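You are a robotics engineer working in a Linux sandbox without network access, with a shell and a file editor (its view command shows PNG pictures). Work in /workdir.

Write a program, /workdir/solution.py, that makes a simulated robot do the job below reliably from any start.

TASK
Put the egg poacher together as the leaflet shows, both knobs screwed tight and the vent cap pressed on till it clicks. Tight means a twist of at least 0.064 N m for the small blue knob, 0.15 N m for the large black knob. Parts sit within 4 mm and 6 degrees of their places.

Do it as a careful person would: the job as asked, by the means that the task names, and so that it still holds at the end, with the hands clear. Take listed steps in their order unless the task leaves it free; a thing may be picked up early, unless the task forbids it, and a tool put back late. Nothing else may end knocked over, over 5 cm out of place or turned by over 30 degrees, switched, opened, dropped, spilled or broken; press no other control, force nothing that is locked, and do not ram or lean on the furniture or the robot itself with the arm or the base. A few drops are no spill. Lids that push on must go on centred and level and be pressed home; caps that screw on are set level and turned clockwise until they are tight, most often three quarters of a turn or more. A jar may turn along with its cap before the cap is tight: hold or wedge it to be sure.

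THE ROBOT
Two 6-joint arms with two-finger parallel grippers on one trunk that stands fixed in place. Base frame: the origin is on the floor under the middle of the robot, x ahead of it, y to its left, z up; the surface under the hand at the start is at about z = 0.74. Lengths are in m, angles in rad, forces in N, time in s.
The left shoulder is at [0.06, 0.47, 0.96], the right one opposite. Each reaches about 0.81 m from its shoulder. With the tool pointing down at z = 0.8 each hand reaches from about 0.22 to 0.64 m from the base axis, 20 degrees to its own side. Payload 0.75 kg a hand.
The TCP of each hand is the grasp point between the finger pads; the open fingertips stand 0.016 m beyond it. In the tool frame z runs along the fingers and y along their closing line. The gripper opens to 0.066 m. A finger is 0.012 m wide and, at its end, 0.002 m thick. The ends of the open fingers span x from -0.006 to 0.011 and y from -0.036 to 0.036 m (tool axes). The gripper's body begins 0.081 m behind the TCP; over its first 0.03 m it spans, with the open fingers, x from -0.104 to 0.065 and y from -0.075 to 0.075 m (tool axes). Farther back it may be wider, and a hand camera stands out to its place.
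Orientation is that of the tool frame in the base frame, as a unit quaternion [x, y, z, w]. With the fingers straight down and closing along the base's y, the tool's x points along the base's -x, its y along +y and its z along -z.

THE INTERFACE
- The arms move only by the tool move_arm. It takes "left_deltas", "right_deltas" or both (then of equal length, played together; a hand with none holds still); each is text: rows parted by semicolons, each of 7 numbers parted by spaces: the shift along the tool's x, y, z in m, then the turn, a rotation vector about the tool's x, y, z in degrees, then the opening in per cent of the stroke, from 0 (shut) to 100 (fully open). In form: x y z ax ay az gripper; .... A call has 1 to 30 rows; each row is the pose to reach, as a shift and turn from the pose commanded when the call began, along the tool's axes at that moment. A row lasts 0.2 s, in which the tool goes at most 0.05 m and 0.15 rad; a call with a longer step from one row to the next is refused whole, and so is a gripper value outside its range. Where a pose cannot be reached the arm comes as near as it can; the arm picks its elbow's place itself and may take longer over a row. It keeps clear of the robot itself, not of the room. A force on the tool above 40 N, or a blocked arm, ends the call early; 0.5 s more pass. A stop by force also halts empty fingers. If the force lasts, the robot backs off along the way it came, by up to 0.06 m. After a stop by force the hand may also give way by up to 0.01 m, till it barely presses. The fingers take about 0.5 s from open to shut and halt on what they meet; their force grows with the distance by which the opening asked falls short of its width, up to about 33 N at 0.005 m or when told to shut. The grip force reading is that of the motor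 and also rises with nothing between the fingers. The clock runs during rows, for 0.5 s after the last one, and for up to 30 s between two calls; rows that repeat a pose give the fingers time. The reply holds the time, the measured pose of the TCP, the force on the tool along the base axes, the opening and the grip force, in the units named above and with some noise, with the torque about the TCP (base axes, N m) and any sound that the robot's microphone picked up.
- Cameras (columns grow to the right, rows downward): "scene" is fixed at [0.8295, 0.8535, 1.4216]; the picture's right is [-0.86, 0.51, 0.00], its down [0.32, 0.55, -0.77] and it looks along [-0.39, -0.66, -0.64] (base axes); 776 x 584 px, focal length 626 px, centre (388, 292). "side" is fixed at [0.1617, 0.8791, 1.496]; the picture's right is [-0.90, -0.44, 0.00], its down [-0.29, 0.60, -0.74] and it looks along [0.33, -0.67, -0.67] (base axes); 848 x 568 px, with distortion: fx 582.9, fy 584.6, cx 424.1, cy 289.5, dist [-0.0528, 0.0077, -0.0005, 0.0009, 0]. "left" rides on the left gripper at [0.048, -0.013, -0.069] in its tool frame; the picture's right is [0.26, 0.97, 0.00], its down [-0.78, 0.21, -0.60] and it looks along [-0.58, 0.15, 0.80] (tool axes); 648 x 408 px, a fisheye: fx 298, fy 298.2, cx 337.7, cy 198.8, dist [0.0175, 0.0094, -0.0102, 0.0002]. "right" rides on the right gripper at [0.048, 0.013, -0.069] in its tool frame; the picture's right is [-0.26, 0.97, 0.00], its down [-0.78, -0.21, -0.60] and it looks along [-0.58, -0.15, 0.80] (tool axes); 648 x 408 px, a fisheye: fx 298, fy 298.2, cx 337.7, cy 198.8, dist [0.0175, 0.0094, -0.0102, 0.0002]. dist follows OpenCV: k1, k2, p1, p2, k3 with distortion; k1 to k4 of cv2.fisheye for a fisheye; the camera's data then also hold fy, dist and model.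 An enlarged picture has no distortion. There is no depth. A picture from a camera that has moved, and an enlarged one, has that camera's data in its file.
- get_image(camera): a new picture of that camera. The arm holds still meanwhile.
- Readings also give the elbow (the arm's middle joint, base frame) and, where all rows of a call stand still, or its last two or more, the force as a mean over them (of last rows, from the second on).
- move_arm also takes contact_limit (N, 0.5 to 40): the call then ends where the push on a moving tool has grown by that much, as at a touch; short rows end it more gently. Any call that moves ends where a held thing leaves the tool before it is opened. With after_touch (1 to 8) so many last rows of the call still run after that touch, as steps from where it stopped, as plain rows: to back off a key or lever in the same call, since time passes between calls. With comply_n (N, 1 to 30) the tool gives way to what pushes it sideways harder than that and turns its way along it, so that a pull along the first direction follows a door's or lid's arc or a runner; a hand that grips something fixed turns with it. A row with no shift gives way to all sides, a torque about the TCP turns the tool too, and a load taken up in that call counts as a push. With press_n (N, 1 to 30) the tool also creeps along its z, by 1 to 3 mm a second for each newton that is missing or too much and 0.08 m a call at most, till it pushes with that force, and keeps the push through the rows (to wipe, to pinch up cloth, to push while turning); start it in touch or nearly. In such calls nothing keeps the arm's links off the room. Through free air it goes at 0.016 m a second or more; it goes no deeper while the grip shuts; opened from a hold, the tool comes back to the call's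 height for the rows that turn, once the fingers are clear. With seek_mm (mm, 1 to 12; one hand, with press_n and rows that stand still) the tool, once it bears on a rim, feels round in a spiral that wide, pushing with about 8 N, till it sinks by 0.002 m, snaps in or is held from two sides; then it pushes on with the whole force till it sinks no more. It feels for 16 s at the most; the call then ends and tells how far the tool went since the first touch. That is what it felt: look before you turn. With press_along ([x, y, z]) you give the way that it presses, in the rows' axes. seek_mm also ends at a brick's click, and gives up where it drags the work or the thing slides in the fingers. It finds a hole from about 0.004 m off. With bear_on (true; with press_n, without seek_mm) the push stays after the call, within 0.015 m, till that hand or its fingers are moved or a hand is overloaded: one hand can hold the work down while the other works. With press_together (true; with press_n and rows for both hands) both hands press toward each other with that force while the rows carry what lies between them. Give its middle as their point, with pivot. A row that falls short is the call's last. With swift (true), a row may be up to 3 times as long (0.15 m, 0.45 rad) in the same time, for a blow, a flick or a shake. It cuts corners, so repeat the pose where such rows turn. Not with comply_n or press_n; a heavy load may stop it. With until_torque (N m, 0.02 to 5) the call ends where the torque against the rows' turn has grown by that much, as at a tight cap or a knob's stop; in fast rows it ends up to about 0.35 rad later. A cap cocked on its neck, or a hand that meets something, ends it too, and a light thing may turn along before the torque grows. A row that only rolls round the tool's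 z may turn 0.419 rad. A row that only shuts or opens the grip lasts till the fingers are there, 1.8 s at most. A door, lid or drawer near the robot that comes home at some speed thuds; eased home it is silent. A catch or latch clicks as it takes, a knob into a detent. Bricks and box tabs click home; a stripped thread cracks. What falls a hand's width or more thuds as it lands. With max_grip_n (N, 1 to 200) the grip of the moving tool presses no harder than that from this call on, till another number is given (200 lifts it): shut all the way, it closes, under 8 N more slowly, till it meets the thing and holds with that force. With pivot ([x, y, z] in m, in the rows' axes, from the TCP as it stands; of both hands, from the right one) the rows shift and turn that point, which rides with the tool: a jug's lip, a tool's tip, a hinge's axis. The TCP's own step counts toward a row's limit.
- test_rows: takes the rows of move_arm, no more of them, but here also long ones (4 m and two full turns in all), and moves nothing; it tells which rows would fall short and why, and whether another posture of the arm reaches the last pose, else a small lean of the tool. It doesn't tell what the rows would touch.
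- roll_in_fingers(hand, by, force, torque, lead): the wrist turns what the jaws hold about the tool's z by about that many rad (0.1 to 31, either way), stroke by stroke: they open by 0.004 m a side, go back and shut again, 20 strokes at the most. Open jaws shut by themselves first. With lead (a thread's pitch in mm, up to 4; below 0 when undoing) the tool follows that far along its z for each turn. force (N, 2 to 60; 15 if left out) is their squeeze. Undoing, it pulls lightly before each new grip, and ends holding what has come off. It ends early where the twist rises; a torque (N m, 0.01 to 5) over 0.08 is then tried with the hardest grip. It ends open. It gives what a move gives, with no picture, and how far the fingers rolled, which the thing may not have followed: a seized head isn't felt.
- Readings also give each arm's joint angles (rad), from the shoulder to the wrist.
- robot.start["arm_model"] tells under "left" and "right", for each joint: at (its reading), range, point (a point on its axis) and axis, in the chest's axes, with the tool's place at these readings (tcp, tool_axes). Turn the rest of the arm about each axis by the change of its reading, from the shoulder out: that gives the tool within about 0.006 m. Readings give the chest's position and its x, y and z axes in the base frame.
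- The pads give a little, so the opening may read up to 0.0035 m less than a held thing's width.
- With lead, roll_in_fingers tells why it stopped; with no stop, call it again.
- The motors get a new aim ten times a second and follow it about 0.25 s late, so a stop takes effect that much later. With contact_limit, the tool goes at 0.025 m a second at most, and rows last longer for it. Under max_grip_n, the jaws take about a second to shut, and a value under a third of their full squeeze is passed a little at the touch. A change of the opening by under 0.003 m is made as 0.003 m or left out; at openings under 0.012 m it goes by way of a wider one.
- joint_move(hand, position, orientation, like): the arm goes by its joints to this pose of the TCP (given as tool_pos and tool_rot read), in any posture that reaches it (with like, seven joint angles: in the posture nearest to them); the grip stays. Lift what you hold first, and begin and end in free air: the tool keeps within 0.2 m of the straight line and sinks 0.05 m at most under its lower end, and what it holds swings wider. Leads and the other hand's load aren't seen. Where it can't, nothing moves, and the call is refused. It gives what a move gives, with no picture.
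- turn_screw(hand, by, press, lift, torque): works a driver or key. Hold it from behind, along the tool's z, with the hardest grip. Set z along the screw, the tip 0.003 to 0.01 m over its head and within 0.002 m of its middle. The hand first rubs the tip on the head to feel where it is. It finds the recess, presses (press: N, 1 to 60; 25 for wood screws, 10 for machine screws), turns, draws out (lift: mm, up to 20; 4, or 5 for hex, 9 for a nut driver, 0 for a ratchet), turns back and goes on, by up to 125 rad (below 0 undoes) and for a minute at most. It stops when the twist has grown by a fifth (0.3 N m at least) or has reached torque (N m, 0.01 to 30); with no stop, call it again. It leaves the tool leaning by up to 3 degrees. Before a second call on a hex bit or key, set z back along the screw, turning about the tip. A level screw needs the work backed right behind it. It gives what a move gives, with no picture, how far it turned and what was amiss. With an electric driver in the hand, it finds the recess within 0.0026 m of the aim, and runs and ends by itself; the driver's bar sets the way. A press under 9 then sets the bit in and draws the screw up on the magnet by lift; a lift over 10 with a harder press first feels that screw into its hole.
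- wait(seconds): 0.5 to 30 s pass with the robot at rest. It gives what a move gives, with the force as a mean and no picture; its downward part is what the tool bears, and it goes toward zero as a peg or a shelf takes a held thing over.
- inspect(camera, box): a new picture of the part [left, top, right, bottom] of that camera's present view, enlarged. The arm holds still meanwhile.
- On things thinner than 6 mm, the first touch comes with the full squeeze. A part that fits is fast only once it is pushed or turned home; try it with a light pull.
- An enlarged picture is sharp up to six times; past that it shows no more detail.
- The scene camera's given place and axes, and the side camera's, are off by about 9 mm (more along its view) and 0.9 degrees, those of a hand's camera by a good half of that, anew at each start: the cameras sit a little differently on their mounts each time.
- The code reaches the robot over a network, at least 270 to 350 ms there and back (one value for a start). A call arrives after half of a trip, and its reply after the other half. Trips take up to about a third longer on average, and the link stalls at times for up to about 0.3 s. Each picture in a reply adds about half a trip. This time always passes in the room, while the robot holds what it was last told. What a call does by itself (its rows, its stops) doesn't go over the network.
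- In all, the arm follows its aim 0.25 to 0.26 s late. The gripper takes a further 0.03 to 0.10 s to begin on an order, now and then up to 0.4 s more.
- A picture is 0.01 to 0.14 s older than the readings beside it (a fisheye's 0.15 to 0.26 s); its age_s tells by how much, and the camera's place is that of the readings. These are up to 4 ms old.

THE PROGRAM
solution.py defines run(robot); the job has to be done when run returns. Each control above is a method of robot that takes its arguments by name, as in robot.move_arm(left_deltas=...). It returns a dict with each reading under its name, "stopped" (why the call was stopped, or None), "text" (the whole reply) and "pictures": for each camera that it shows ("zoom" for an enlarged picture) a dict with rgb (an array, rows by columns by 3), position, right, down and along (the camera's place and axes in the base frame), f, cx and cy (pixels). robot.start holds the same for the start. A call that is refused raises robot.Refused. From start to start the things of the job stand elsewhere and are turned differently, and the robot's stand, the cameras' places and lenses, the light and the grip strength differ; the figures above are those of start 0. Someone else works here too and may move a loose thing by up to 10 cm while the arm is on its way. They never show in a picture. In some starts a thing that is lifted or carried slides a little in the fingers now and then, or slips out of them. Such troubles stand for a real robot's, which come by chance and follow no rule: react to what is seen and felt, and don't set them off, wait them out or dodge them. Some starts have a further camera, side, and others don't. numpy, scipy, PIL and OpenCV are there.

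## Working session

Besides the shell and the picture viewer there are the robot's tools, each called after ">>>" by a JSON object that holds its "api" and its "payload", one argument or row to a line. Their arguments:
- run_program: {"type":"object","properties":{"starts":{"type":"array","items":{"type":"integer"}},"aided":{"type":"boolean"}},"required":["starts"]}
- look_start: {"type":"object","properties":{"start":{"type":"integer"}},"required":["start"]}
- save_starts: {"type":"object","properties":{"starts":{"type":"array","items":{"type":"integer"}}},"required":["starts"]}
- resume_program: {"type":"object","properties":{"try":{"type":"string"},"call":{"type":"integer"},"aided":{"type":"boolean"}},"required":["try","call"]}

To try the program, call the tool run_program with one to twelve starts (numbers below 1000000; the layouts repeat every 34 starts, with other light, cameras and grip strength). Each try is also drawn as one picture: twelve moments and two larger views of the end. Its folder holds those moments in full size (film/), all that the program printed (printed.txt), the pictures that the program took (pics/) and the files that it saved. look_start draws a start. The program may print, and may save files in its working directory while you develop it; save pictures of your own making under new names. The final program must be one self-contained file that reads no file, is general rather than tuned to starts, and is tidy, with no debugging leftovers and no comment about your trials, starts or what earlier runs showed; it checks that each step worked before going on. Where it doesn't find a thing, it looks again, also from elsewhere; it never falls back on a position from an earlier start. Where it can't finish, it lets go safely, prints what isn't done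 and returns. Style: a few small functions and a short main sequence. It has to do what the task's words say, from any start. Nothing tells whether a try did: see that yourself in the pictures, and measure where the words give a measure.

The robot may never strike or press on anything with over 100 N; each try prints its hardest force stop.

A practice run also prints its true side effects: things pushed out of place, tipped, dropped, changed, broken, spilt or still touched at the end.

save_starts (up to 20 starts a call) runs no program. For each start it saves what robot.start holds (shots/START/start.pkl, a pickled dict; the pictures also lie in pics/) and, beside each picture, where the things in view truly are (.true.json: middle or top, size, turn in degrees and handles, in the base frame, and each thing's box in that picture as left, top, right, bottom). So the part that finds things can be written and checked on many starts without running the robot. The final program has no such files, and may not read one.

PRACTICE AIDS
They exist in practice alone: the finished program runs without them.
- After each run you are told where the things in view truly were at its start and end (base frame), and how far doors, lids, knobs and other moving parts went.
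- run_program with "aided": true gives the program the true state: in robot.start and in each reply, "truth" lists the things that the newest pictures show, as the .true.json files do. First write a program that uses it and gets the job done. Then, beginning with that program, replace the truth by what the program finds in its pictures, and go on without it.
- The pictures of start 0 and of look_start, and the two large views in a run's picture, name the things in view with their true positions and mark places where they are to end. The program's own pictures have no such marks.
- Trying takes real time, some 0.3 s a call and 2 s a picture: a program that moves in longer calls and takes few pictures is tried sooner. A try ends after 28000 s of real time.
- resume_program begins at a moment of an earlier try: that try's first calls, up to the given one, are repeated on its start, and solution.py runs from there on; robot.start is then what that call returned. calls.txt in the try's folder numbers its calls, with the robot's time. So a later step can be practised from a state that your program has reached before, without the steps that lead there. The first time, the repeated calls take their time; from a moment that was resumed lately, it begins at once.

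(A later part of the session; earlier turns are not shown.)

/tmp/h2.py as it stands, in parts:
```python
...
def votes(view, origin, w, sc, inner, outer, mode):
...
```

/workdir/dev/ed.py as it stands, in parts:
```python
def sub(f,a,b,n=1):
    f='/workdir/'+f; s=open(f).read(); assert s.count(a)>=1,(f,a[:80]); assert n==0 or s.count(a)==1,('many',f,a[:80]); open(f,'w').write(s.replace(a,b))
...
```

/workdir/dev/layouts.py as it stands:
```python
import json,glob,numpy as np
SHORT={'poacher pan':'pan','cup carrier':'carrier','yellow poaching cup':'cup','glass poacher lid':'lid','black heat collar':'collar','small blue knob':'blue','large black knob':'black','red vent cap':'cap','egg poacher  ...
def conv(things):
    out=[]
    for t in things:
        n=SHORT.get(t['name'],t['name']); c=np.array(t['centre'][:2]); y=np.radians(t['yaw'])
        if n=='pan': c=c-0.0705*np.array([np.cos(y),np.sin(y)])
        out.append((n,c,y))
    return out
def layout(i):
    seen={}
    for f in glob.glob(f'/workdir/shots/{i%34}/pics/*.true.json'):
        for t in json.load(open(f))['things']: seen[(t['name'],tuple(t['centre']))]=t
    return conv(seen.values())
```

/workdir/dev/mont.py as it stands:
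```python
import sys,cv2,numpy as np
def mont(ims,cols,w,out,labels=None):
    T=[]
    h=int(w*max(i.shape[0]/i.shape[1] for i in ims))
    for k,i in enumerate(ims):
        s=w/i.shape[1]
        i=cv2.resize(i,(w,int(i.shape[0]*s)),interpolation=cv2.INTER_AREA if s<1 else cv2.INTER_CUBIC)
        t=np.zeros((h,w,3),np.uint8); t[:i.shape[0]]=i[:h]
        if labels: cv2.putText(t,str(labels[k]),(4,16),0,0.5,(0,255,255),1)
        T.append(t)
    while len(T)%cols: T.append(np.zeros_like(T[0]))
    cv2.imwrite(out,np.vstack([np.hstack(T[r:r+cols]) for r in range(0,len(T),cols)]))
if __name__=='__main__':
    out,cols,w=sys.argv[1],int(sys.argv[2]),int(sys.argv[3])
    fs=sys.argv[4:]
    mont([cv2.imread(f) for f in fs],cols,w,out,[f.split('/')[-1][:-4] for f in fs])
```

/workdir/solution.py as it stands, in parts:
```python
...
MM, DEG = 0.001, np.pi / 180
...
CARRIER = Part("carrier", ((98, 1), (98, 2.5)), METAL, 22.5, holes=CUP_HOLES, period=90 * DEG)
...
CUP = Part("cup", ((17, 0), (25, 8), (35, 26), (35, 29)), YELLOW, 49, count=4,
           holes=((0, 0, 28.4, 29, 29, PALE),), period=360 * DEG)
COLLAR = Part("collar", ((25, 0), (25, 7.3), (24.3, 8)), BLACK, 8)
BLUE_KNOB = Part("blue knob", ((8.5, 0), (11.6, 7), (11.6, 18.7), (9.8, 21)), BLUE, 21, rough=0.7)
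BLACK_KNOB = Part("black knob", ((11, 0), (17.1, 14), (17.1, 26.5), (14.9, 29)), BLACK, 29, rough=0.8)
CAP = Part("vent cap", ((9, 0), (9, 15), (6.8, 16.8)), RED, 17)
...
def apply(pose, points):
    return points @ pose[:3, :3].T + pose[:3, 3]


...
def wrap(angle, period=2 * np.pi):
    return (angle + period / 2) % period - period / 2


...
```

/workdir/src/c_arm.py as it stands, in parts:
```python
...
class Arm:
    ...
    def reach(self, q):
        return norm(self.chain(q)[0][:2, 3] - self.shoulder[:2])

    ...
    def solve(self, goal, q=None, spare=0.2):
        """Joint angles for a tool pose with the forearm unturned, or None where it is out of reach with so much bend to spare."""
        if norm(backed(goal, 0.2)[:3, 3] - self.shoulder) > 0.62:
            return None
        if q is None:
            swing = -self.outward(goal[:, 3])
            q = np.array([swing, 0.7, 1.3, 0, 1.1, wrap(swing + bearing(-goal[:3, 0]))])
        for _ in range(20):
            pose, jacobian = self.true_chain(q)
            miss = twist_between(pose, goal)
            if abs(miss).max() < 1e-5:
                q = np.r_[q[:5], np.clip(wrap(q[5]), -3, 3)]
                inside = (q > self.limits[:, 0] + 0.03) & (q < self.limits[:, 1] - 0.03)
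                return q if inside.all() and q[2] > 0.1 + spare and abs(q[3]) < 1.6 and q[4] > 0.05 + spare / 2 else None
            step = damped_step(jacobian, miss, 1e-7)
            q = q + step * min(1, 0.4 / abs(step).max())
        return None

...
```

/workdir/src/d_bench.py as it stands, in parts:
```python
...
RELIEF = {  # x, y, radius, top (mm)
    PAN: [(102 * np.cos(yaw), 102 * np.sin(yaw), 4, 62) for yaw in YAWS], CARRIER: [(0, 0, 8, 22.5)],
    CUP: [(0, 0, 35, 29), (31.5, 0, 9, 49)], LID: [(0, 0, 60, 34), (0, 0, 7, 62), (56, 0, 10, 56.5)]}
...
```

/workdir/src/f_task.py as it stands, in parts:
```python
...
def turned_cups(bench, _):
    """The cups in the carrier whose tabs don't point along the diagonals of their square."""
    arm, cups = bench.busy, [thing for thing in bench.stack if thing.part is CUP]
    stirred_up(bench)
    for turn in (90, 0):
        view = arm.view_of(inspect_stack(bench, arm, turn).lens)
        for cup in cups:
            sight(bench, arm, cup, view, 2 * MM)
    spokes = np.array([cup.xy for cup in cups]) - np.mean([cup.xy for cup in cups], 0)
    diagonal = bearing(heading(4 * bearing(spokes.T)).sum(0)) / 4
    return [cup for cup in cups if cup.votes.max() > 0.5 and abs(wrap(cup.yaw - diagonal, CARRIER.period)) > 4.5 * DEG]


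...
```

```bash
cd /workdir; export OMP_NUM_THREADS=1; python3 - <<'E'
import sys; sys.path.insert(0,'dev')
from ed import sub
sub('src/f_task.py',"    return [cup for cup in cups if cup.votes.max() > 0.5 and abs(wrap(cup.yaw - diagonal, CARRIER.period)) > 4.5 * DEG]",
"    return [cup for cup in cups if np.max(cup.votes) > 0.5 and abs(wrap(cup.yaw - diagonal, CARRIER.period)) > 5 * DEG]")
sub('src/c_arm.py','"""Joint angles for a tool pose with the forearm unturned, or None where it is out of reach with so much bend to spare."""',
'"""Joint angles for a tool pose, forearm unturned and with so much bend to spare; None if it is out of reach."""')
E
bash dev/build.sh; cat src/[a-g]_*.py > solution.py; awk 'length>130{print FILENAME": "FNR": "length}' solution.py; python3 -m pyflakes solution.py 2>&1 | head; cat dev/smoke.py; time bash dev/mockall.sh 0 220
```

```text
solution.py: 890: 131
solution.py: 949: 139
python3.13: No module named pyflakes
"""Run solution.py on a kinematic fake robot with the vision run for real a few times but its results faked."""
import sys,os,pickle,collections,time; sys.path.insert(0,'/workdir/dev')
import numpy as np, types
from layouts import layout
S=types.ModuleType('S'); sys.modules['S']=S; exec(compile(open('/workdir/solution.py').read(),'solution.py','exec'),S.__dict__)
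os.makedirs('/tmp/smoke',exist_ok=True); os.chdir('/tmp/smoke'); open('log.txt','w').close()
i=int(sys.argv[1]); start=pickle.load(open(f'/workdir/shots/{i}/start.pkl','rb'))
import glob; L=pickle.load(open(sorted(glob.glob(f'/workdir/runs/018_start{i}/log.pkl'))[0],'rb')); start['truth']=L[0][2]['truth']
P=dict(pan=S.PAN,carrier=S.CARRIER,lid=S.LID,cup=S.CUP,collar=S.COLLAR,blue=S.BLUE_KNOB,black=S.BLACK_KNOB,cap=S.CAP)
B=[]; _init=S.Bench.__init__
def init(s,r): _init(s,r); B.append(s)
S.Bench.__init__=init
class Robot:
    class Refused(Exception): pass
    def __init__(s): s.start=start; s.now={k:v for k,v in start.items() if k!='pictures'}; s.turns=0; s.bears=0; s.t=0
    def move_arm(s,**k):
        h='left' if 'left_deltas' in k else 'right'; a=getattr(B[0],h); rows=np.array([r.split() for r in k[h+'_deltas'].split(';')],float); assert len(rows)<=30 and (rows[:,6]>=0).all() and (rows[:,6]<=100.001).all()
        d=np.diff(np.vstack([np.zeros(7),rows]),axis=0); m=3 if k.get('swift') else 1; assert S.norm(d[:,:3]).max()<.05*m
        q=a.q; half=a.play(a.wanted[-1])/2
        for c in a.wanted: c=2*c-a.holding(c)+a.sag+.003; q=c-np.clip(c-q,-half,half)
        if getattr(a,'stiff',0): q=np.r_[a.q[:5],q[5]]
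        J=np.zeros(7); J[S.JOINTS]=q; w=rows[-1,6]/100*S.STROKE
        if w==0: w=0 if len(rows)==1 and getattr(s,'dropped',0) else S.GRIPS[a.load.part][1]*1e-3 if a.load else .036
        s.dropped=len(rows)==3 and rows[0,6]>0 and not rows[:,:6].any()
        s.t+=.2*len(rows)+.85; stop=None
        if 'until_torque' in k: s.turns+=1; stop='torque' if s.turns%10 in(9,0) else None
        s.now.update({h+'_joint angles':J,h+'_tool_pos':a.chain(q)[0][:3,3],h+'_opening':w,'stopped':stop,'text':'','heard':'snap' if a.stiff>22 else '','time_s':s.t}); return dict(s.now)
    def get_image(s,camera):
        a=getattr(B[0],camera); c=a.chain(a.q)[0]@a.stated_mount; p=dict(start['pictures'][camera]); p.update(position=c[:3,3],right=c[:3,0],down=c[:3,1],along=c[:3,2])
        return {'pictures':{camera:p},'truth':start['truth']}
    def wait(s,seconds): return dict(s.now)
_send=S.Arm.send
def send(a,commands,*x,**k): a.wanted=np.array(commands); return _send(a,commands,*x,**k)
S.Arm.send=send; _bear=S.Arm.bear
def bear(a,n): a.stiff=n; return _bear(a,n)
S.Arm.bear=bear; S.Arm.stiff=0; _fo=S.Arm.follow
def follow(a,*x,**k): a.stiff=0; return _fo(a,*x,**k)
S.Arm.follow=follow
count=collections.Counter()
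def fake(name,result,key=lambda *a,**k:0,times=1):
    real=getattr(S,name)
    def f(*a,**k):
        tag=(name,sys._getframe(1).f_code.co_name,key(*a,**k)); count[tag]+=1
        if count[tag]<=times: real(*a,**k)
        r=result(*a,**k)
        if name=='fit_edges' and hasattr(S,'remember'): S.remember(r)
        return r
    setattr(S,name,f)
true=lambda:[S.Thing(P[n],S.upright(c,S.TABLE,y)) for n,c,y in layout(i) if n in P]
mk=lambda pose:S.Fit(pose.copy(),np.eye(6)*1e-6,1,.8,.2)
fake('fit_edges',lambda v,m,g,*a,**k:mk(g),times=4)
fake('find',lambda v,part,box=S.AREA,height=S.TABLE,*a,**k:[mk(t.pose) for t in (B[0].things or true()) if t.part is part and (t.xy>box[0]).all() and (t.xy<box[1]).all()],lambda v,part,*a,**k:part.name)
fake('yaw_votes',lambda *a:np.zeros(len(S.YAWS)),lambda v,part,o:part.name)
fake('identify',lambda *a:true())
g=np.stack(np.meshgrid(*(np.arange(*s,.01) for s in S.AREA.T),indexing='ij'),-1).reshape(-1,2)
fake('map_table',lambda *a:(g,np.minimum(g[:,0]-.195,.72-g[:,0])))
fake('candidates',lambda v,part,box,h:[box.mean(0)]); fake('filling',lambda *a:1); R=np.random.default_rng(0); fake('end_vote',lambda v,part,pose:R.uniform(-1,1)+(3 if pose[2,2]>.9 and R.random()<.2 else 0))
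if len(sys.argv)>2: S.which=lambda r:int(sys.argv[2])
S.cv2=types.SimpleNamespace(**{**{k:getattr(S.cv2,k) for k in dir(S.cv2)},'imwrite':lambda *a:0})
t=time.time(); r=Robot(); S.run(r); print('smoke ended, robot time %.0f, cpu %.0f'%(r.t,time.time()-t))
0 | >l:cup(8/0) r:cap(36)10cm | 810s 89 cpu 19 clear 26 carrier vs cup
1 l:blue(0)5cm | >l:cup(8/1) l:rim(12)13cm | 832s 94 cpu 15 clear 31 collar vs vent cap
2 l:blue(0)15cm l:carrier(0)3cm | >l:cup(28/11) r:cap(32)14cm | 864s 99 cpu 13 clear 37 carrier vs cup
3 l:blue(0)11cm | >l:cup(20/10) >r:cap(12/12) | 805s 89 cpu 13 clear 30 carrier vs cup
4 l:blue(0)15cm l:carrier(0)4cm | >l:cup(8/5) >l:cup(16/2) | 837s 94 cpu 12 clear 46 carrier vs blue knob
5 l:carrier(0)6cm | l:rim(12)13cm >l:cup(28/19) >r:cap(20/19) | 837s 94 cpu 12 clear 22 carrier vs cup
6 l:blue(0)20cm | >l:cup(8/5) >r:collar(8/7) | 815s 89 cpu 18 clear 45 blue knob vs carrier
7 l:carrier(0)3cm | EDGE:cup0.88/30 EDGE:cup0.88/5 EDGE:cup0.88/30 EDGE:cup0.88/5 >l:cup(32/10) | 813s 89 cpu 16 clear 23 carrier vs blue knob
8 l:blue(0)22cm | l:rim(11)7cm >l:cup(20/9) | 841s 94 cpu 16 clear 49 carrier vs blue knob
9 | >l:cup(8/0) >l:cup(32/12) r:black(4)7cm | 805s 89 cpu 12 clear 35 carrier vs cup
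10 | l:blue(12)8cm r:rim(16)16cm >r:cup(0/0) >r:lid(16/16) | 826s 95 cpu 13 clear 48 carrier vs cup
11 | >l:cup(20/10) >l:cup(28/11) | 783s 84 cpu 16 clear 15 carrier vs cup
12 | >r:blue(0/0) >l:cup(20/9) >r:cap(8/7) | 800s 86 cpu 15 clear 40 collar vs black knob
13 | >r:blue(0/0) >l:cup(24/12) r:collar(32)15cm >r:cap(12/12) | 833s 91 cpu 16 clear 26 cup vs cup
14 l:carrier(0)9cm | l:blue(8)7cm >l:cup(8/1) >r:collar(8/7) | 835s 94 cpu 15 clear 24 carrier vs cup
15 r:collar(0)5cm l:carrier(0)6cm | l:blue(20)10cm >l:cup(16/5) >r:collar(4/4) | 878s 99 cpu 17 clear 19 carrier vs pan
16 l:blue(0)8cm | EDGE:cup0.88/30 l:rim(40)16cm r:cap(28)13cm | 860s 99 cpu 15 clear 23 carrier vs cup
17 | >l:cup(20/3) >l:cup(28/12) r:black(20)11cm | 804s 89 cpu 16 clear 23 carrier vs blue knob
18 l:blue(0)10cm | >l:cup(16/8) | 823s 89 cpu 17 clear 25 carrier vs cup
19 l:blue(0)13cm | l:rim(11)6cm | 832s 94 cpu 18 clear 26 collar vs black knob
20 | l:cup(32)18cm | 805s 89 cpu 15 clear 51 black knob vs vent cap
21 l:cup(0)8cm l:carrier(16)12cm | l:rim(24)18cm >r:cup(32/16) r:black(28)13cm | 898s 105 cpu 17 clear 20 carrier vs blue knob
22 | l:cup(36)20cm >r:collar(8/8) | 800s 89 cpu 15 clear 29 carrier vs cup
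23 l:cup(0)25cm l:cup(0)7cm l:carrier(16)8cm | >l:carrier(4/3) >r:blue(0/0) >l:cup(16/15) r:black(20)11cm | 916s 106 cpu 17 clear 19 carrier vs cup
24 | EDGE:cup0.88/30 EDGE:cup0.88/5 l:rim(12)9cm EDGE:cup0.88/30 EDGE:cup0.88/5 >l:cup(24/11) | 810s 89 cpu 14 clear 29 carrier vs blue knob
25 l:blue(0)14cm l:carrier(0)3cm | >l:cup(24/22) >l:cup(8/3) | 827s 94 cpu 14 clear 42 cup vs cup
26 r:blue(0)4cm l:cup(0)11cm l:carrier(0)4cm | >r:blue(0/0) l:rim(12)13cm EDGE:cup0.78/30 l:rim(40)16cm >r:cap(12/11) | 942s 111 cpu 19 clear 12 carrier vs cup
27 l:cup(0)18cm l:carrier(0)4cm | >r:blue(0/0) l:cup(32)21cm r:black(36)12cm >r:cap(12/12) | 914s 106 cpu 22 clear 36 carrier vs cup
28 l:blue(0)22cm | | 816s 89 cpu 14 clear 49 carrier vs blue knob
29 l:carrier(0)6cm | >r:blue(0/0) l:rim(12)10cm >l:cup(8/1) l:cup(28)18cm | 879s 101 cpu 21 clear 48 carrier vs blue knob
30 r:blue(0)7cm l:carrier(0)7cm | >r:blue(0/0) >l:cup(8/1) l:rim(36)21cm r:black(4)5cm >r:cap(20/19) | 906s 106 cpu 17 clear 46 blue knob vs collar
31 l:blue(0)9cm | >l:cup(20/3) l:rim(36)21cm r:black(4)5cm | 858s 99 cpu 21 clear 40 carrier vs cup
32 r:lid(0)11cm | >l:cup(8/2) >r:collar(4/2) | 824s 89 cpu 13 clear 33 carrier vs blue knob
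33 | >l:cup(20/10) | 778s 84 cpu 13 clear 32 carrier vs cup
real	4m43.541s
user	8m49.668s
sys	0m4.777s
```

```bash
cd /workdir; export OMP_NUM_THREADS=1; sed -n '890p;949p' solution.py; (for i in 1 10; do python3 dev/smoke.py $i 2>&1 | tail -4; done) > /tmp/s1.txt & (for i in 23 27; do python3 dev/smoke.py $i 2>&1 | tail -4; done) > /tmp/s2.txt; wait; cat /tmp/s1.txt /tmp/s2.txt
```

```text
TILTS = {CUP: (20, 40), COLLAR: (15,), BLUE_KNOB: (63, 90), BLACK_KNOB: (63, 90), CAP: (90,)}  # how a small part may lie (degrees)
        tops = [[*apply(self.pose, np.array([x, y, 0]) * MM)[:2], r * MM, self.level + z * MM] for x, y, r, z in RELIEF.get(self.part, ())]
The egg poacher is put together.
smoke ended, robot time 906, cpu 27
The egg poacher is put together.
smoke ended, robot time 901, cpu 26
The egg poacher is put together.
smoke ended, robot time 994, cpu 34
The egg poacher is put together.
smoke ended, robot time 987, cpu 34
```

```bash
cd /workdir; export OMP_NUM_THREADS=1; python3 - <<'E'
import sys; sys.path.insert(0,'dev')
from ed import sub
sub('src/d_bench.py',"TILTS = {CUP: (20, 40), COLLAR: (15,), BLUE_KNOB: (63, 90), BLACK_KNOB: (63, 90), CAP: (90,)}  # how a small part may lie (degrees)",
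"TILTS = {  # how a small part may lie (degrees)\n    CUP: (20, 40), COLLAR: (15,), BLUE_KNOB: (63, 90), BLACK_KNOB: (63, 90), CAP: (90,)}")
sub('src/d_bench.py',"        tops = [[*apply(self.pose, np.array([x, y, 0]) * MM)[:2], r * MM, self.level + z * MM] for x, y, r, z in RELIEF.get(self.part, ())]",
"        tops = [[*apply(self.pose, np.array([x, y, 0]) * MM)[:2], r * MM, self.level + z * MM]\n                for x, y, r, z in RELIEF.get(self.part, ())]")
E
bash dev/build.sh; cat src/[a-g]_*.py > solution.py; python3 dev/smoke.py 27 2>&1 | tail -3; grep -n "open(\|pickle\|imwrite\|truth\|aided" solution.py; md5sum solution.py; cp solution.py /tmp/final_v1.py; cat dev/lite.py | head -40; head -12 runs/030_start372/calls.txt | cut -c1-250; ls runs/030_start372
```

```text
The egg poacher is put together.
smoke ended, robot time 987, cpu 36
660967ba0cdf3092ae465adf9dfca204  solution.py


# ---------------------------------------------------------------- recorder
import pickle, sys, traceback
class Rec:
    def __init__(s, robot):
        s._r = robot; s.start = robot.start; s.Refused = robot.Refused; s.log = [('start', {}, s._strip(robot.start))]; s.n = 0
    def _strip(s, r):
        r = dict(r)
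        if r.get('pictures'): r['pictures'] = {k: {a: b for a, b in v.items() if a != 'rgb'} for k, v in r['pictures'].items()}
        return r
    def __getattr__(s, name):
        f = getattr(s._r, name)
        def g(**kw):
            r = f(**kw); s.n += 1
            rr = s._strip(r); rr['n'] = s.n; s.log.append((name, kw, rr))
            if name == 'get_image': cv2.imwrite(f'i{s.n:04d}.png', r['pictures'][kw['camera']]['rgb'][:, :, ::-1])
            return r
        return g
_run = run
def run(robot):
    robot = Rec(robot)
    try: _run(robot)
    finally: pickle.dump(robot.log, open('log.pkl', 'wb'))
1 1.8 s move_arm
2 2.1 s get_image
3 4.7 s move_arm
4 5.0 s get_image
5 7.2 s move_arm
6 7.5 s get_image
7 9.9 s move_arm
8 10.2 s get_image
9 12.8 s move_arm
10 13.2 s get_image
11 15.5 s move_arm
12 15.8 s get_image
calls.txt
film
film.png
i0002.png
i0004.png
i0006.png
i0008.png
i0010.png
i0012.png
i0014.png
i0017.png
i0019.png
i0021.png
i0023.png
i0025.png
i0027.png
i0029.png
i0032.png
i0038.png
i0040.png
i0042.png
i0044.png
i0046.png
i0048.png
i0053.png
i0055.png
i0057.png
i0071.png
i0073.png
i0075.png
i0077.png
i0082.png
i0085.png
i0089.png
i0102.png
i0104.png
i0110.png
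i0166.png
i0168.png
i0170.png
i0172.png
i0174.png
i0181.png
i0183.png
i0185.png
i0200.png
i0202.png
i0204.png
i0206.png
i0213.png
i0215.png
i0219.png
i0235.png
i0237.png
i0239.png
i0247.png
i0256.png
i0259.png
i0266.png
i0284.png
i0291.png
i0310.png
i0312.png
i0314.png
i0316.png
i0322.png
i0328.png
i0330.png
i0334.png
i0352.png
i0354.png
i0356.png
i0359.png
i0361.png
i0363.png
i0365.png
i0368.png
i0373.png
i0375.png
i0380.png
i0390.png
i0392.png
i0394.png
i0397.png
i0404.png
i0407.png
i0409.png
i0413.png
i0423.png
i0428.png
i0430.png
i0432.png
i0434.png
i0440.png
i0443.png
i0449.png
i0465.png
i0467.png
i0473.png
i0533.png
i0535.png
i0537.png
i0539.png
i0542.png
i0547.png
i0550.png
i0553.png
i0564.png
i0569.png
i0571.png
i0573.png
log.pkl
log.txt
pics
printed.txt
raw.pkl
solution.py
state_black10.pkl
state_blue3.pkl
state_cap12.pkl
state_carrier2.pkl
state_collar9.pkl
state_cup4.pkl
state_cup5.pkl
state_cup6.pkl
state_cup7.pkl
state_dragged.pkl
state_fastened_black.pkl
state_fastened_blue.pkl
state_lid8.pkl
state_survey.pkl
state_tight_black.pkl
state_tight_blue.pkl
```

>>> {"api": "run_program", "payload": {
  "starts": [400,373,374,375,376,377,378,379,380,381,382,383],
  "aided": false
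}}

```text
start 400: the program ran to its end; ended at 1288 s after 651 calls; force stops 0; side effects: none; picture: runs/031_start400/film.png
truly, at the start (base frame, m): poacher pan middle [0.578, -0.159, 0.771], turned -34.0 degrees; cup carrier middle [0.526, 0.12, 0.751], turned -71.0 degrees; yellow poaching cup middle [0.328, 0.101, 0.764], turned -113.0 degrees; yellow poaching cup middle [0.489, 0.304, 0.764], turned -176.0 degrees; yellow poaching cup middle [0.693, 0.344, 0.764], turned -67.0 degrees; yellow poaching cup middle [0.645, 0.015, 0.764], turned 180.0 degrees; glass poacher lid middle [0.415, -0.291, 0.771], turned -130.0 degrees; black heat collar middle [0.421, -0.614, 0.744], turned 154.0 degrees; small blue knob middle [0.273, -0.088, 0.75], turned 139.0 degrees; large black knob middle [0.439, -0.509, 0.754], turned 90.0 degrees; red vent cap middle [0.694, -0.412, 0.748], turned -146.0 degrees
truly, at the end (base frame, m): poacher pan middle [0.378, -0.018, 0.771], turned -33.0 degrees; cup carrier middle [0.319, 0.021, 0.797], turned -120.0 degrees; yellow poaching cup middle [0.304, 0.073, 0.787], turned 106.0 degrees; yellow poaching cup middle [0.372, 0.035, 0.787], turned 18.0 degrees; yellow poaching cup middle [0.266, 0.006, 0.787], turned -152.0 degrees; yellow poaching cup middle [0.333, -0.033, 0.787], turned -73.0 degrees; glass poacher lid middle [0.318, 0.02, 0.827], turned -31.0 degrees; black heat collar middle [0.318, 0.02, 0.846], turned -115.0 degrees; small blue knob middle [0.319, 0.021, 0.812], turned -32.0 degrees; large black knob middle [0.318, 0.02, 0.865], turned -44.0 degrees; red vent cap middle [0.366, -0.009, 0.852], turned -11.0 degrees
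The egg poacher is put together.

start 373: the program ran to its end; ended at 1156 s after 588 calls; force stops 0; side effects: none; picture: runs/031_start373/film.png
truly, at the start (base frame, m): poacher pan middle [0.554, -0.093, 0.771], turned -26.0 degrees; cup carrier middle [0.528, 0.231, 0.751], turned -71.0 degrees; yellow poaching cup middle [0.325, 0.437, 0.764], turned 56.0 degrees; yellow poaching cup middle [0.454, 0.487, 0.764], turned 111.0 degrees; yellow poaching cup middle [0.565, 0.392, 0.764], turned 165.0 degrees; yellow poaching cup middle [0.645, 0.115, 0.764], turned 180.0 degrees; glass poacher lid middle [0.551, -0.279, 0.771], turned -134.0 degrees; black heat collar middle [0.601, -0.487, 0.744], turned -102.0 degrees; small blue knob middle [0.311, 0.186, 0.75], turned 4.0 degrees; large black knob middle [0.273, -0.259, 0.754], turned -2.0 degrees; red vent cap middle [0.53, -0.457, 0.748], turned -76.0 degrees
truly, at the end (base frame, m): poacher pan middle [0.387, -0.004, 0.771], turned -23.0 degrees; cup carrier middle [0.323, 0.023, 0.797], turned -114.0 degrees; yellow poaching cup middle [0.374, 0.043, 0.787], turned 20.0 degrees; yellow poaching cup middle [0.303, 0.074, 0.787], turned 112.0 degrees; yellow poaching cup middle [0.342, -0.028, 0.787], turned -70.0 degrees; yellow poaching cup middle [0.271, 0.003, 0.787], turned -160.0 degrees; glass poacher lid middle [0.323, 0.026, 0.827], turned -22.0 degrees; black heat collar middle [0.323, 0.026, 0.846], turned -38.0 degrees; small blue knob middle [0.323, 0.023, 0.812], turned 152.0 degrees; large black knob middle [0.323, 0.026, 0.865], turned 170.0 degrees; red vent cap middle [0.375, 0.004, 0.852], turned 78.0 degrees
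Trying again, as the cup is not as it was.
The egg poacher is put together.

start 374: the program ran to its end; ended at 1260 s after 635 calls; force stops 0; side effects: none; picture: runs/031_start374/film.png
truly, at the start (base frame, m): poacher pan middle [0.562, -0.053, 0.771], turned -44.0 degrees; cup carrier middle [0.522, 0.284, 0.751], turned -72.0 degrees; yellow poaching cup middle [0.301, 0.448, 0.764], turned -86.0 degrees; yellow poaching cup middle [0.438, 0.561, 0.764], turned -35.0 degrees; yellow poaching cup middle [0.598, 0.5, 0.764], turned 111.0 degrees; yellow poaching cup middle [0.662, 0.208, 0.764], turned 161.0 degrees; glass poacher lid middle [0.524, -0.227, 0.771], turned -130.0 degrees; black heat collar middle [0.298, -0.385, 0.744], turned -69.0 degrees; small blue knob middle [0.301, 0.313, 0.75], turned -117.0 degrees; large black knob middle [0.569, -0.46, 0.754], turned -161.0 degrees; red vent cap middle [0.736, -0.285, 0.748], turned 10.0 degrees
truly, at the end (base frame, m): poacher pan middle [0.368, -0.017, 0.771], turned -34.0 degrees; cup carrier middle [0.31, 0.022, 0.797], turned -124.0 degrees; yellow poaching cup middle [0.299, 0.076, 0.787], turned 101.0 degrees; yellow poaching cup middle [0.364, 0.032, 0.787], turned 11.0 degrees; yellow poaching cup middle [0.32, -0.031, 0.787], turned -79.0 degrees; yellow poaching cup middle [0.256, 0.011, 0.787], turned -170.0 degrees; glass poacher lid middle [0.309, 0.024, 0.827], turned -34.0 degrees; black heat collar middle [0.309, 0.024, 0.846], turned -21.0 degrees; small blue knob middle [0.31, 0.022, 0.812], turned 18.0 degrees; large black knob middle [0.309, 0.024, 0.865], turned 47.0 degrees; red vent cap middle [0.355, -0.007, 0.852], turned 139.0 degrees
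The egg poacher is put together.

start 375: the program ran to its end; ended at 1255 s after 615 calls; force stops 0; side effects: none; picture: runs/031_start375/film.png
truly, at the start (base frame, m): poacher pan middle [0.563, 0.017, 0.771], turned -29.0 degrees; cup carrier middle [0.515, 0.325, 0.751], turned -70.0 degrees; yellow poaching cup middle [0.342, 0.52, 0.764], turned 135.0 degrees; yellow poaching cup middle [0.477, 0.523, 0.764], turned -89.0 degrees; yellow poaching cup middle [0.711, 0.501, 0.764], turned 69.0 degrees; yellow poaching cup middle [0.667, 0.248, 0.764], turned 171.0 degrees; glass poacher lid middle [0.528, -0.149, 0.771], turned -116.0 degrees; black heat collar middle [0.644, -0.373, 0.744], turned 91.0 degrees; small blue knob middle [0.265, 0.126, 0.75], turned 83.0 degrees; large black knob middle [0.423, -0.411, 0.754], turned 35.0 degrees; red vent cap middle [0.581, -0.391, 0.748], turned -122.0 degrees
truly, at the end (base frame, m): poacher pan middle [0.39, 0.014, 0.771], turned -19.0 degrees; cup carrier middle [0.323, 0.036, 0.797], turned -109.0 degrees; yellow poaching cup middle [0.372, 0.06, 0.787], turned 26.0 degrees; yellow poaching cup middle [0.299, 0.085, 0.787], turned 115.0 degrees; yellow poaching cup middle [0.274, 0.012, 0.787], turned -155.0 degrees; yellow poaching cup middle [0.347, -0.013, 0.787], turned -63.0 degrees; glass poacher lid middle [0.323, 0.038, 0.827], turned -19.0 degrees; black heat collar middle [0.323, 0.038, 0.846], turned 143.0 degrees; small blue knob middle [0.323, 0.036, 0.812], turned -125.0 degrees; large black knob middle [0.323, 0.038, 0.865], turned -123.0 degrees; red vent cap middle [0.376, 0.019, 0.852], turned 35.0 degrees
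The egg poacher is put together.

start 376: the program ran to its end; ended at 1269 s after 609 calls; force stops 0; side effects: none; picture: runs/031_start376/film.png
truly, at the start (base frame, m): poacher pan middle [0.628, -0.11, 0.771], turned -34.0 degrees; cup carrier middle [0.512, 0.183, 0.751], turned -83.0 degrees; yellow poaching cup middle [0.299, 0.255, 0.764], turned 87.0 degrees; yellow poaching cup middle [0.432, 0.349, 0.764], turned -102.0 degrees; yellow poaching cup middle [0.582, 0.428, 0.764], turned 87.0 degrees; yellow poaching cup middle [0.677, 0.111, 0.764], turned 175.0 degrees; glass poacher lid middle [0.503, -0.272, 0.771], turned -134.0 degrees; black heat collar middle [0.424, -0.581, 0.744], turned 102.0 degrees; small blue knob middle [0.345, 0.023, 0.75], turned -86.0 degrees; large black knob middle [0.543, -0.49, 0.754], turned 110.0 degrees; red vent cap middle [0.755, -0.508, 0.748], turned 153.0 degrees
truly, at the end (base frame, m): poacher pan middle [0.386, -0.009, 0.771], turned -28.0 degrees; cup carrier middle [0.324, 0.025, 0.797], turned -117.0 degrees; yellow poaching cup middle [0.376, 0.041, 0.787], turned 18.0 degrees; yellow poaching cup middle [0.307, 0.077, 0.787], turned 108.0 degrees; yellow poaching cup middle [0.34, -0.027, 0.787], turned -72.0 degrees; yellow poaching cup middle [0.271, 0.008, 0.787], turned -161.0 degrees; glass poacher lid middle [0.323, 0.024, 0.827], turned -28.0 degrees; black heat collar middle [0.323, 0.024, 0.846], turned -179.0 degrees; small blue knob middle [0.324, 0.025, 0.812], turned 112.0 degrees; large black knob middle [0.323, 0.024, 0.865], turned -42.0 degrees; red vent cap middle [0.373, -0.002, 0.852], turned -54.0 degrees
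The egg poacher is put together.

start 377: the program ran to its end; ended at 1171 s after 590 calls; force stops 0; side effects: none; picture: runs/031_start377/film.png
truly, at the start (base frame, m): poacher pan middle [0.578, -0.06, 0.771], turned -34.0 degrees; cup carrier middle [0.546, 0.246, 0.751], turned -83.0 degrees; yellow poaching cup middle [0.309, 0.193, 0.764], turned 80.0 degrees; yellow poaching cup middle [0.442, 0.453, 0.764], turned 82.0 degrees; yellow poaching cup middle [0.575, 0.445, 0.764], turned 29.0 degrees; yellow poaching cup middle [0.645, 0.115, 0.764], turned 180.0 degrees; glass poacher lid middle [0.52, -0.27, 0.771], turned -130.0 degrees; black heat collar middle [0.312, -0.454, 0.744], turned 41.0 degrees; small blue knob middle [0.322, 0.086, 0.75], turned 133.0 degrees; large black knob middle [0.533, -0.479, 0.754], turned -85.0 degrees; red vent cap middle [0.694, -0.465, 0.748], turned -124.0 degrees
truly, at the end (base frame, m): poacher pan middle [0.377, -0.012, 0.771], turned -28.0 degrees; cup carrier middle [0.316, 0.022, 0.797], turned -118.0 degrees; yellow poaching cup middle [0.299, 0.074, 0.787], turned 107.0 degrees; yellow poaching cup middle [0.368, 0.038, 0.787], turned 17.0 degrees; yellow poaching cup middle [0.332, -0.03, 0.787], turned -72.0 degrees; yellow poaching cup middle [0.263, 0.006, 0.787], turned -163.0 degrees; glass poacher lid middle [0.316, 0.021, 0.827], turned -26.0 degrees; black heat collar middle [0.316, 0.021, 0.846], turned 112.0 degrees; small blue knob middle [0.316, 0.022, 0.812], turned -24.0 degrees; large black knob middle [0.316, 0.021, 0.865], turned 140.0 degrees; red vent cap middle [0.367, -0.003, 0.852], turned 31.0 degrees
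Trying again, as the left arm was stopped: stopped in row 4 (left hand): the held thing left the tool; the commanded pose is now the measured one.
The egg poacher is put together.

start 378: the program ran to its end; ended at 1211 s after 601 calls; force stops 0; side effects: none; picture: runs/031_start378/film.png
truly, at the start (base frame, m): poacher pan middle [0.578, -0.11, 0.771], turned -34.0 degrees; cup carrier middle [0.448, 0.183, 0.751], turned -101.0 degrees; yellow poaching cup middle [0.365, 0.413, 0.764], turned 57.0 degrees; yellow poaching cup middle [0.515, 0.419, 0.764], turned 104.0 degrees; yellow poaching cup middle [0.697, 0.396, 0.764], turned -136.0 degrees; yellow poaching cup middle [0.643, 0.122, 0.764], turned 157.0 degrees; glass poacher lid middle [0.567, -0.312, 0.771], turned -112.0 degrees; black heat collar middle [0.471, -0.545, 0.744], turned -102.0 degrees; small blue knob middle [0.309, 0.028, 0.75], turned -119.0 degrees; large black knob middle [0.626, -0.502, 0.754], turned 162.0 degrees; red vent cap middle [0.626, -0.599, 0.748], turned 64.0 degrees
truly, at the end (base frame, m): poacher pan middle [0.381, -0.016, 0.771], turned -31.0 degrees; cup carrier middle [0.321, 0.021, 0.797], turned -120.0 degrees; yellow poaching cup middle [0.307, 0.074, 0.787], turned 107.0 degrees; yellow poaching cup middle [0.374, 0.036, 0.787], turned 18.0 degrees; yellow poaching cup middle [0.336, -0.032, 0.787], turned -75.0 degrees; yellow poaching cup middle [0.268, 0.007, 0.787], turned -165.0 degrees; glass poacher lid middle [0.32, 0.019, 0.827], turned -27.0 degrees; black heat collar middle [0.321, 0.018, 0.846], turned -28.0 degrees; small blue knob middle [0.321, 0.021, 0.812], turned 54.0 degrees; large black knob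 middle [0.32, 0.019, 0.865], turned 18.0 degrees; red vent cap middle [0.37, -0.007, 0.852], turned -132.0 degrees
The egg poacher is put together.

start 379: the program ran to its end; ended at 1298 s after 641 calls; force stops 1, the hardest at 40 N; side effects: none; picture: runs/031_start379/film.png
truly, at the start (base frame, m): poacher pan middle [0.578, -0.16, 0.771], turned -34.0 degrees; cup carrier middle [0.484, 0.108, 0.751], turned -89.0 degrees; yellow poaching cup middle [0.402, 0.352, 0.764], turned 149.0 degrees; yellow poaching cup middle [0.522, 0.325, 0.764], turned -120.0 degrees; yellow poaching cup middle [0.696, 0.339, 0.764], turned -68.0 degrees; yellow poaching cup middle [0.641, 0.065, 0.764], turned -172.0 degrees; glass poacher lid middle [0.517, -0.405, 0.771], turned -140.0 degrees; black heat collar middle [0.303, -0.25, 0.744], turned 174.0 degrees; small blue knob middle [0.266, 0.169, 0.75], turned 92.0 degrees; large black knob middle [0.507, -0.598, 0.754], turned 91.0 degrees; red vent cap middle [0.711, -0.41, 0.748], turned -82.0 degrees
truly, at the end (base frame, m): poacher pan middle [0.377, -0.008, 0.771], turned -33.0 degrees; cup carrier middle [0.319, 0.031, 0.797], turned -124.0 degrees; yellow poaching cup middle [0.308, 0.085, 0.787], turned 102.0 degrees; yellow poaching cup middle [0.373, 0.041, 0.787], turned 11.0 degrees; yellow poaching cup middle [0.265, 0.02, 0.787], turned -168.0 degrees; yellow poaching cup middle [0.329, -0.023, 0.787], turned -79.0 degrees; glass poacher lid middle [0.32, 0.032, 0.827], turned -31.0 degrees; black heat collar middle [0.32, 0.032, 0.846], turned -164.0 degrees; small blue knob middle [0.319, 0.031, 0.812], turned -128.0 degrees; large black knob middle [0.32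, 0.032, 0.865], turned -41.0 degrees; red vent cap middle [0.368, 0.003, 0.852], turned 50.0 degrees
The egg poacher is put together.

start 380: the program ran to its end; ended at 1281 s after 637 calls; force stops 0; side effects: none; picture: runs/031_start380/film.png
truly, at the start (base frame, m): poacher pan middle [0.555, -0.062, 0.771], turned -33.0 degrees; cup carrier middle [0.419, 0.248, 0.751], turned -65.0 degrees; yellow poaching cup middle [0.371, 0.478, 0.764], turned -41.0 degrees; yellow poaching cup middle [0.562, 0.498, 0.764], turned 16.0 degrees; yellow poaching cup middle [0.63, 0.343, 0.764], turned 175.0 degrees; yellow poaching cup middle [0.615, 0.14, 0.764], turned -168.0 degrees; glass poacher lid middle [0.552, -0.283, 0.771], turned -128.0 degrees; black heat collar middle [0.22, -0.206, 0.744], turned -159.0 degrees; small blue knob middle [0.308, -0.024, 0.75], turned -113.0 degrees; large black knob middle [0.629, -0.475, 0.754], turned -75.0 degrees; red vent cap middle [0.478, -0.478, 0.748], turned -166.0 degrees
truly, at the end (base frame, m): poacher pan middle [0.38, -0.006, 0.771], turned -32.0 degrees; cup carrier middle [0.321, 0.03, 0.797], turned -123.0 degrees; yellow poaching cup middle [0.309, 0.084, 0.787], turned 102.0 degrees; yellow poaching cup middle [0.375, 0.042, 0.787], turned 11.0 degrees; yellow poaching cup middle [0.267, 0.018, 0.787], turned -168.0 degrees; yellow poaching cup middle [0.332, -0.023, 0.787], turned -79.0 degrees; glass poacher lid middle [0.32, 0.03, 0.827], turned -34.0 degrees; black heat collar middle [0.32, 0.03, 0.846], turned 97.0 degrees; small blue knob middle [0.321, 0.03, 0.812], turned 47.0 degrees; large black knob middle [0.32, 0.03, 0.865], turned 134.0 degrees; red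 vent cap middle [0.367, -0.001, 0.852], turned -18.0 degrees
The egg poacher is put together.

start 381: the program ran to its end; ended at 1108 s after 575 calls; force stops 0; side effects: none; picture: runs/031_start381/film.png
truly, at the start (base frame, m): poacher pan middle [0.578, -0.176, 0.771], turned -37.0 degrees; cup carrier middle [0.515, 0.125, 0.751], turned -70.0 degrees; yellow poaching cup middle [0.352, 0.317, 0.764], turned 21.0 degrees; yellow poaching cup middle [0.461, 0.326, 0.764], turned 67.0 degrees; yellow poaching cup middle [0.654, 0.285, 0.764], turned -177.0 degrees; yellow poaching cup middle [0.657, 0.037, 0.764], turned 163.0 degrees; glass poacher lid middle [0.583, -0.37, 0.771], turned -125.0 degrees; black heat collar middle [0.48, -0.656, 0.744], turned -133.0 degrees; small blue knob middle [0.545, 0.288, 0.75], turned -1.0 degrees; large black knob middle [0.38, -0.436, 0.754], turned -23.0 degrees; red vent cap middle [0.367, -0.512, 0.748], turned 152.0 degrees
truly, at the end (base frame, m): poacher pan middle [0.373, -0.017, 0.771], turned -32.0 degrees; cup carrier middle [0.313, 0.021, 0.797], turned -121.0 degrees; yellow poaching cup middle [0.299, 0.074, 0.787], turned 104.0 degrees; yellow poaching cup middle [0.366, 0.036, 0.787], turned 15.0 degrees; yellow poaching cup middle [0.259, 0.008, 0.787], turned -167.0 degrees; yellow poaching cup middle [0.327, -0.032, 0.787], turned -75.0 degrees; glass poacher lid middle [0.313, 0.019, 0.827], turned -33.0 degrees; black heat collar middle [0.313, 0.019, 0.846], turned -49.0 degrees; small blue knob middle [0.313, 0.021, 0.812], turned 117.0 degrees; large black knob middle [0.313, 0.019, 0.865], turned -175.0 degrees; red vent cap middle [0.36, -0.011,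 0.852], turned -51.0 degrees
The egg poacher is put together.

start 382: the program ran to its end; ended at 1174 s after 594 calls; force stops 0; side effects: none; picture: runs/031_start382/film.png
truly, at the start (base frame, m): poacher pan middle [0.578, -0.06, 0.771], turned -34.0 degrees; cup carrier middle [0.474, 0.253, 0.751], turned -41.0 degrees; yellow poaching cup middle [0.456, 0.486, 0.764], turned -60.0 degrees; yellow poaching cup middle [0.653, 0.476, 0.764], turned -16.0 degrees; yellow poaching cup middle [0.664, 0.28, 0.764], turned -177.0 degrees; yellow poaching cup middle [0.66, 0.129, 0.764], turned 179.0 degrees; glass poacher lid middle [0.52, -0.27, 0.771], turned -130.0 degrees; black heat collar middle [0.636, -0.514, 0.744], turned -110.0 degrees; small blue knob middle [0.29, -0.044, 0.75], turned -110.0 degrees; large black knob middle [0.281, -0.375, 0.754], turned 76.0 degrees; red vent cap middle [0.483, -0.447, 0.748], turned 166.0 degrees
truly, at the end (base frame, m): poacher pan middle [0.386, -0.017, 0.771], turned -28.0 degrees; cup carrier middle [0.325, 0.016, 0.797], turned -32.0 degrees; yellow poaching cup middle [0.313, 0.07, 0.787], turned 96.0 degrees; yellow poaching cup middle [0.378, 0.029, 0.787], turned 11.0 degrees; yellow poaching cup middle [0.271, 0.003, 0.787], turned -160.0 degrees; yellow poaching cup middle [0.337, -0.037, 0.787], turned -79.0 degrees; glass poacher lid middle [0.325, 0.017, 0.827], turned -29.0 degrees; black heat collar middle [0.325, 0.017, 0.846], turned -41.0 degrees; small blue knob middle [0.325, 0.016, 0.812], turned 46.0 degrees; large black knob middle [0.325, 0.017, 0.865], turned -96.0 degrees; red vent cap middle [0.374, -0.01, 0.852], turned -44.0 degrees
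The egg poacher is put together.

start 383: the program ran to its end; ended at 1226 s after 641 calls; force stops 0; side effects: none; picture: runs/031_start383/film.png
truly, at the start (base frame, m): poacher pan middle [0.556, -0.086, 0.771], turned -24.0 degrees; cup carrier middle [0.565, 0.225, 0.751], turned -70.0 degrees; yellow poaching cup middle [0.417, 0.452, 0.764], turned -9.0 degrees; yellow poaching cup middle [0.612, 0.43, 0.764], turned -178.0 degrees; yellow poaching cup middle [0.702, 0.325, 0.764], turned 173.0 degrees; yellow poaching cup middle [0.704, 0.13, 0.764], turned 175.0 degrees; glass poacher lid middle [0.557, -0.263, 0.771], turned -127.0 degrees; black heat collar middle [0.269, -0.362, 0.744], turned -27.0 degrees; small blue knob middle [0.39, 0.21, 0.75], turned -93.0 degrees; large black knob middle [0.664, -0.502, 0.754], turned -36.0 degrees; red vent cap middle [0.59, -0.516, 0.748], turned 59.0 degrees
truly, at the end (base frame, m): poacher pan middle [0.386, -0.007, 0.771], turned -24.0 degrees; cup carrier middle [0.321, 0.022, 0.797], turned -118.0 degrees; yellow poaching cup middle [0.373, 0.037, 0.787], turned 14.0 degrees; yellow poaching cup middle [0.305, 0.074, 0.787], turned 107.0 degrees; yellow poaching cup middle [0.337, -0.031, 0.787], turned -74.0 degrees; yellow poaching cup middle [0.268, 0.006, 0.787], turned -163.0 degrees; glass poacher lid middle [0.321, 0.023, 0.827], turned -21.0 degrees; black heat collar middle [0.321, 0.023, 0.846], turned 11.0 degrees; small blue knob middle [0.321, 0.022, 0.812], turned 47.0 degrees; large black knob middle [0.321, 0.023, 0.865], turned -178.0 degrees; red vent cap middle [0.373, 0.003, 0.852], turned -142.0 degrees
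Trying again, as the blue knob is not as it was.
The egg poacher is put together.
```

```bash
cd /workdir; md5sum solution.py /tmp/final_v1.py; ls runs/031_start400 runs/031_start400/film; ls runs/031_start400/pics | wc -l; ls runs/031_start400/pics | head -8; cat dev/tv.py; cat runs/031_start400/printed.txt; cat runs/031_start400/pics/$(ls runs/031_start400/pics | grep json | sed -n 20p)
```

```text
660967ba0cdf3092ae465adf9dfca204  solution.py
660967ba0cdf3092ae465adf9dfca204  /tmp/final_v1.py
runs/031_start400:
calls.txt
film
film.png
pics
printed.txt
solution.py

runs/031_start400/film:
00_0s.png
01_40s.png
02_99s.png
03_161s.png
04_227s.png
05_317s.png
06_437s.png
07_608s.png
08_789s.png
09_975s.png
10_1138s.png
11_1288s.png
276
000_left.json
000_left.png
000_right.json
000_right.png
000_scene.json
000_scene.png
000_side.json
000_side.png
"""Offline helpers."""
import sys,pickle,glob,time; sys.path.insert(0,'/workdir/dev')
from core import *; from layouts import layout,conv; from mont import mont
np.set_printoptions(precision=1,suppress=True,linewidth=200)
P=dict(pan=PAN,carrier=CARRIER,lid=LID,cup=CUP,collar=COLLAR,blue=BLUE_KNOB,black=BLACK_KNOB,cap=CAP)
class Fake:
    def __init__(s,i): s.start=pickle.load(open(f'/workdir/shots/{i}/start.pkl','rb'))
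def canvas(v,s=1,mask=True):
    im=v.lens['rgb'][:,:,::-1].copy()
    if mask:
        e=cv2.morphologyEx(v.free,cv2.MORPH_GRADIENT,np.ones((2,2)))>0; im[e]=(160,0,160)
    return cv2.resize(im,None,fx=s,fy=s,interpolation=cv2.INTER_CUBIC)
def dots(im,v,X,col=(0,0,255),s=1):
    for u in v.pixels(X):
        x,y=int(round((u[0]+.5)*s-.5)),int(round((u[1]+.5)*s-.5))
        if 0<=x<im.shape[1] and 0<=y<im.shape[0]: im[y:y+2,x:x+2]=col
def show(im,v,part,pose,col=(0,0,255),s=1,txt=None):
    dots(im,v,apply(pose,outline(part,v,pose)[0]),col,s)
    if txt: u=(v.pixels(pose[:3,3])*s).astype(int); cv2.putText(im,txt,(int(u[0]),int(u[1])),0,.45,col,1)
def replay(run,start):
    """yield (arm, picture) for the hand pictures of an old-format run"""
    L=pickle.load(open(f'{run}/log.pkl','rb')); r=Fake(start); A={h:Arm(r,h) for h in('left','right')}; last=None
    for h,a in A.items(): a.calibrate_mount(r.start['pictures'][h])
    for name,k,rep in L[1:]:
        if 'left_tool_pos' in rep: last=rep
        if name=='get_image' and k['camera'] in A:
            f=glob.glob(f"{run}/i{rep['n']:03d}.png")
            if f:
                a=A[k['camera']]; a.take_in(last); p=dict(rep['pictures'][k['camera']]); p['rgb']=cv2.imread(f[0])[:,:,::-1].copy(); yield a,p,rep['n']
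def views(run,state=None,only=None):
    """yield (n, arm, view) of a harness run; calibration as at that time, or from state_<state>.pkl"""
    L=pickle.load(open(f'{run}/log.pkl','rb')); s=int(run.rstrip('/').split('start')[-1].split('_')[0])
    r=Fake(s%34); 
    if 'arm_model' in L[0][2]:
        for h in('left','right'): L[0][2]['pictures'][h]['rgb']=r.start['pictures'][h]['rgb']
        r.start=L[0][2]
    A={h:Arm(r,h) for h in('left','right')}; S=state and pickle.load(open(state if '/' in state else f'{run}/state_{state}.pkl','rb'))
    for i,(name,k,rep) in enumerate(L):
        if name=='note' and 'view' in k and (only is None or k['view'] in only):
            i-=L[i-1][0]=='wait'; a=A[k['arm']]; p=dict(L[i-1][2]['pictures'][a.name]); p['rgb']=cv2.imread(f"{run}/i{k['view']:04d}.png")[:,:,::-1].copy()
            a.error,a.error_spread,a.mount,a.white=k['error'],k['spread'],k['mount'],k['white']
            if S:
                d=[x for x in S['arms'] if x['name']==a.name][0]; a.error,a.error_spread=d['error'],d['error_spread']
            a.q=k['q']; a.reading={a.name+'_opening':k['opening']}
            v=a.view_of(p); v.truth=L[i-1][2].get('truth'); v.tool=a.tool
            yield k['view'],a,v
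def truth_of(v,name):
    t=v.truth; t=t['things'] if isinstance(t,dict) else t
    HALF = dict(pan=31, carrier=11.25, lid=31, cup=24.5, collar=4, blue=10.5, black=14.5, cap=8.5)
    return [upright(c,x['centre'][2]-HALF[n]*MM,y) for x in t for n,c,y in conv([x]) if n==name]
def sheet(ims,cols=2,width=648,out='/tmp/o.png'):
    import subprocess; fs=[]
    for name,im in ims: f=f'/tmp/_{name}.png'; cv2.imwrite(f,im); fs.append(f)
    subprocess.run(['python3','/workdir/dev/mont.py',out,str(cols),str(width)]+fs)
def pics(run,ns): return [(f'{run[-3:]}_{n}',cv2.imread(f'/workdir/runs/{run}/i{n:04d}.png')) for n in ns]
PARTS={p.name:p for p in P.values()}
def thaw(r,run='020'):
    v=View({**r['lens'],'rgb':cv2.imread(f"/workdir/runs/{r.get('run',run)}_start{r['s']}/i{r['n']:04d}.png")[:,:,::-1].copy()},r['white'])
    v.free=np.unpackbits(r['free'])[:408*648].reshape(408,648).copy(); v.camera,v.spread,v.tool=r['camera'],r['spread'],r['tool']
    if r['load']: v.hide_part(PARTS[r['load'][0]],r['tool']@r['load'][1])
    return v
def crop(v,point,size,out=120):
    c=v.pixels(point); s=size*v.lens['f']/norm(point-v.camera[:3,3]); k=2*s/out
    M=np.array([[k,0,c[0]-s],[0,k,c[1]-s]])
    return cv2.warpAffine(v.lens['rgb'][:,:,::-1],M,(out,out),flags=cv2.INTER_CUBIC|cv2.WARP_INVERSE_MAP),lambda X:(v.pixels(X)-(c-s))/k
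def grid(ims,cols,out='/tmp/o.png'):
    ims=ims+[0*ims[0]]*(-len(ims)%cols); cv2.imwrite(out,np.vstack([np.hstack(ims[i:i+cols]) for i in range(0,len(ims),cols)]))
def calls(run,a,b,rows=False):
    L=pickle.load(open(f'/workdir/runs/{run}/log.pkl','rb')); r=Fake(0); r.start={**L[0][2],'pictures':{h:{**L[0][2]['pictures'][h],'rgb':r.start['pictures'][h]['rgb']} for h in('left','right')}}
    for name,k,rep in L:
        if name=='move_arm' and a<=rep.get('n',0)<=b:
            h='left' if 'left_deltas' in k else 'right'; R=np.array([x.split() for x in k[h+'_deltas'].split(';')],float)
            q=np.array(rep[h+'_joint angles'])[JOINTS]
            print(rep['n'],h[0],len(R),'rows to',R[-1,:3]*1000,R[-1,3:6].round(),'%.0f'%R[-1,6],'pos',np.array(rep[h+'_tool_pos'])*1000-[0,0,740],'q',' '.join('%.2f'%x for x in q),'F',np.round(rep[h+'_force']).astype(int),'STOP' if rep['stopped'] else '', 'swift' if k.get('swift') else '')
            if rows: print(R[:,:6]*[1000,1000,1000,1,1,1])
The egg poacher is put together.
{"position": [0.2363, -0.1213, 0.8776], "right": [-0.6498, 0.7576, 0.0615], "down": [0.6316, 0.4933, 0.598], "along": [0.4227, 0.4275, -0.799], "f": 298.0, "cx": 337.7, "cy": 198.8, "fy": 298.2, "dist": [0.0175, 0.0094, -0.0102, 0.0002], "model": "fisheye", "age_s": 0.195}
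```

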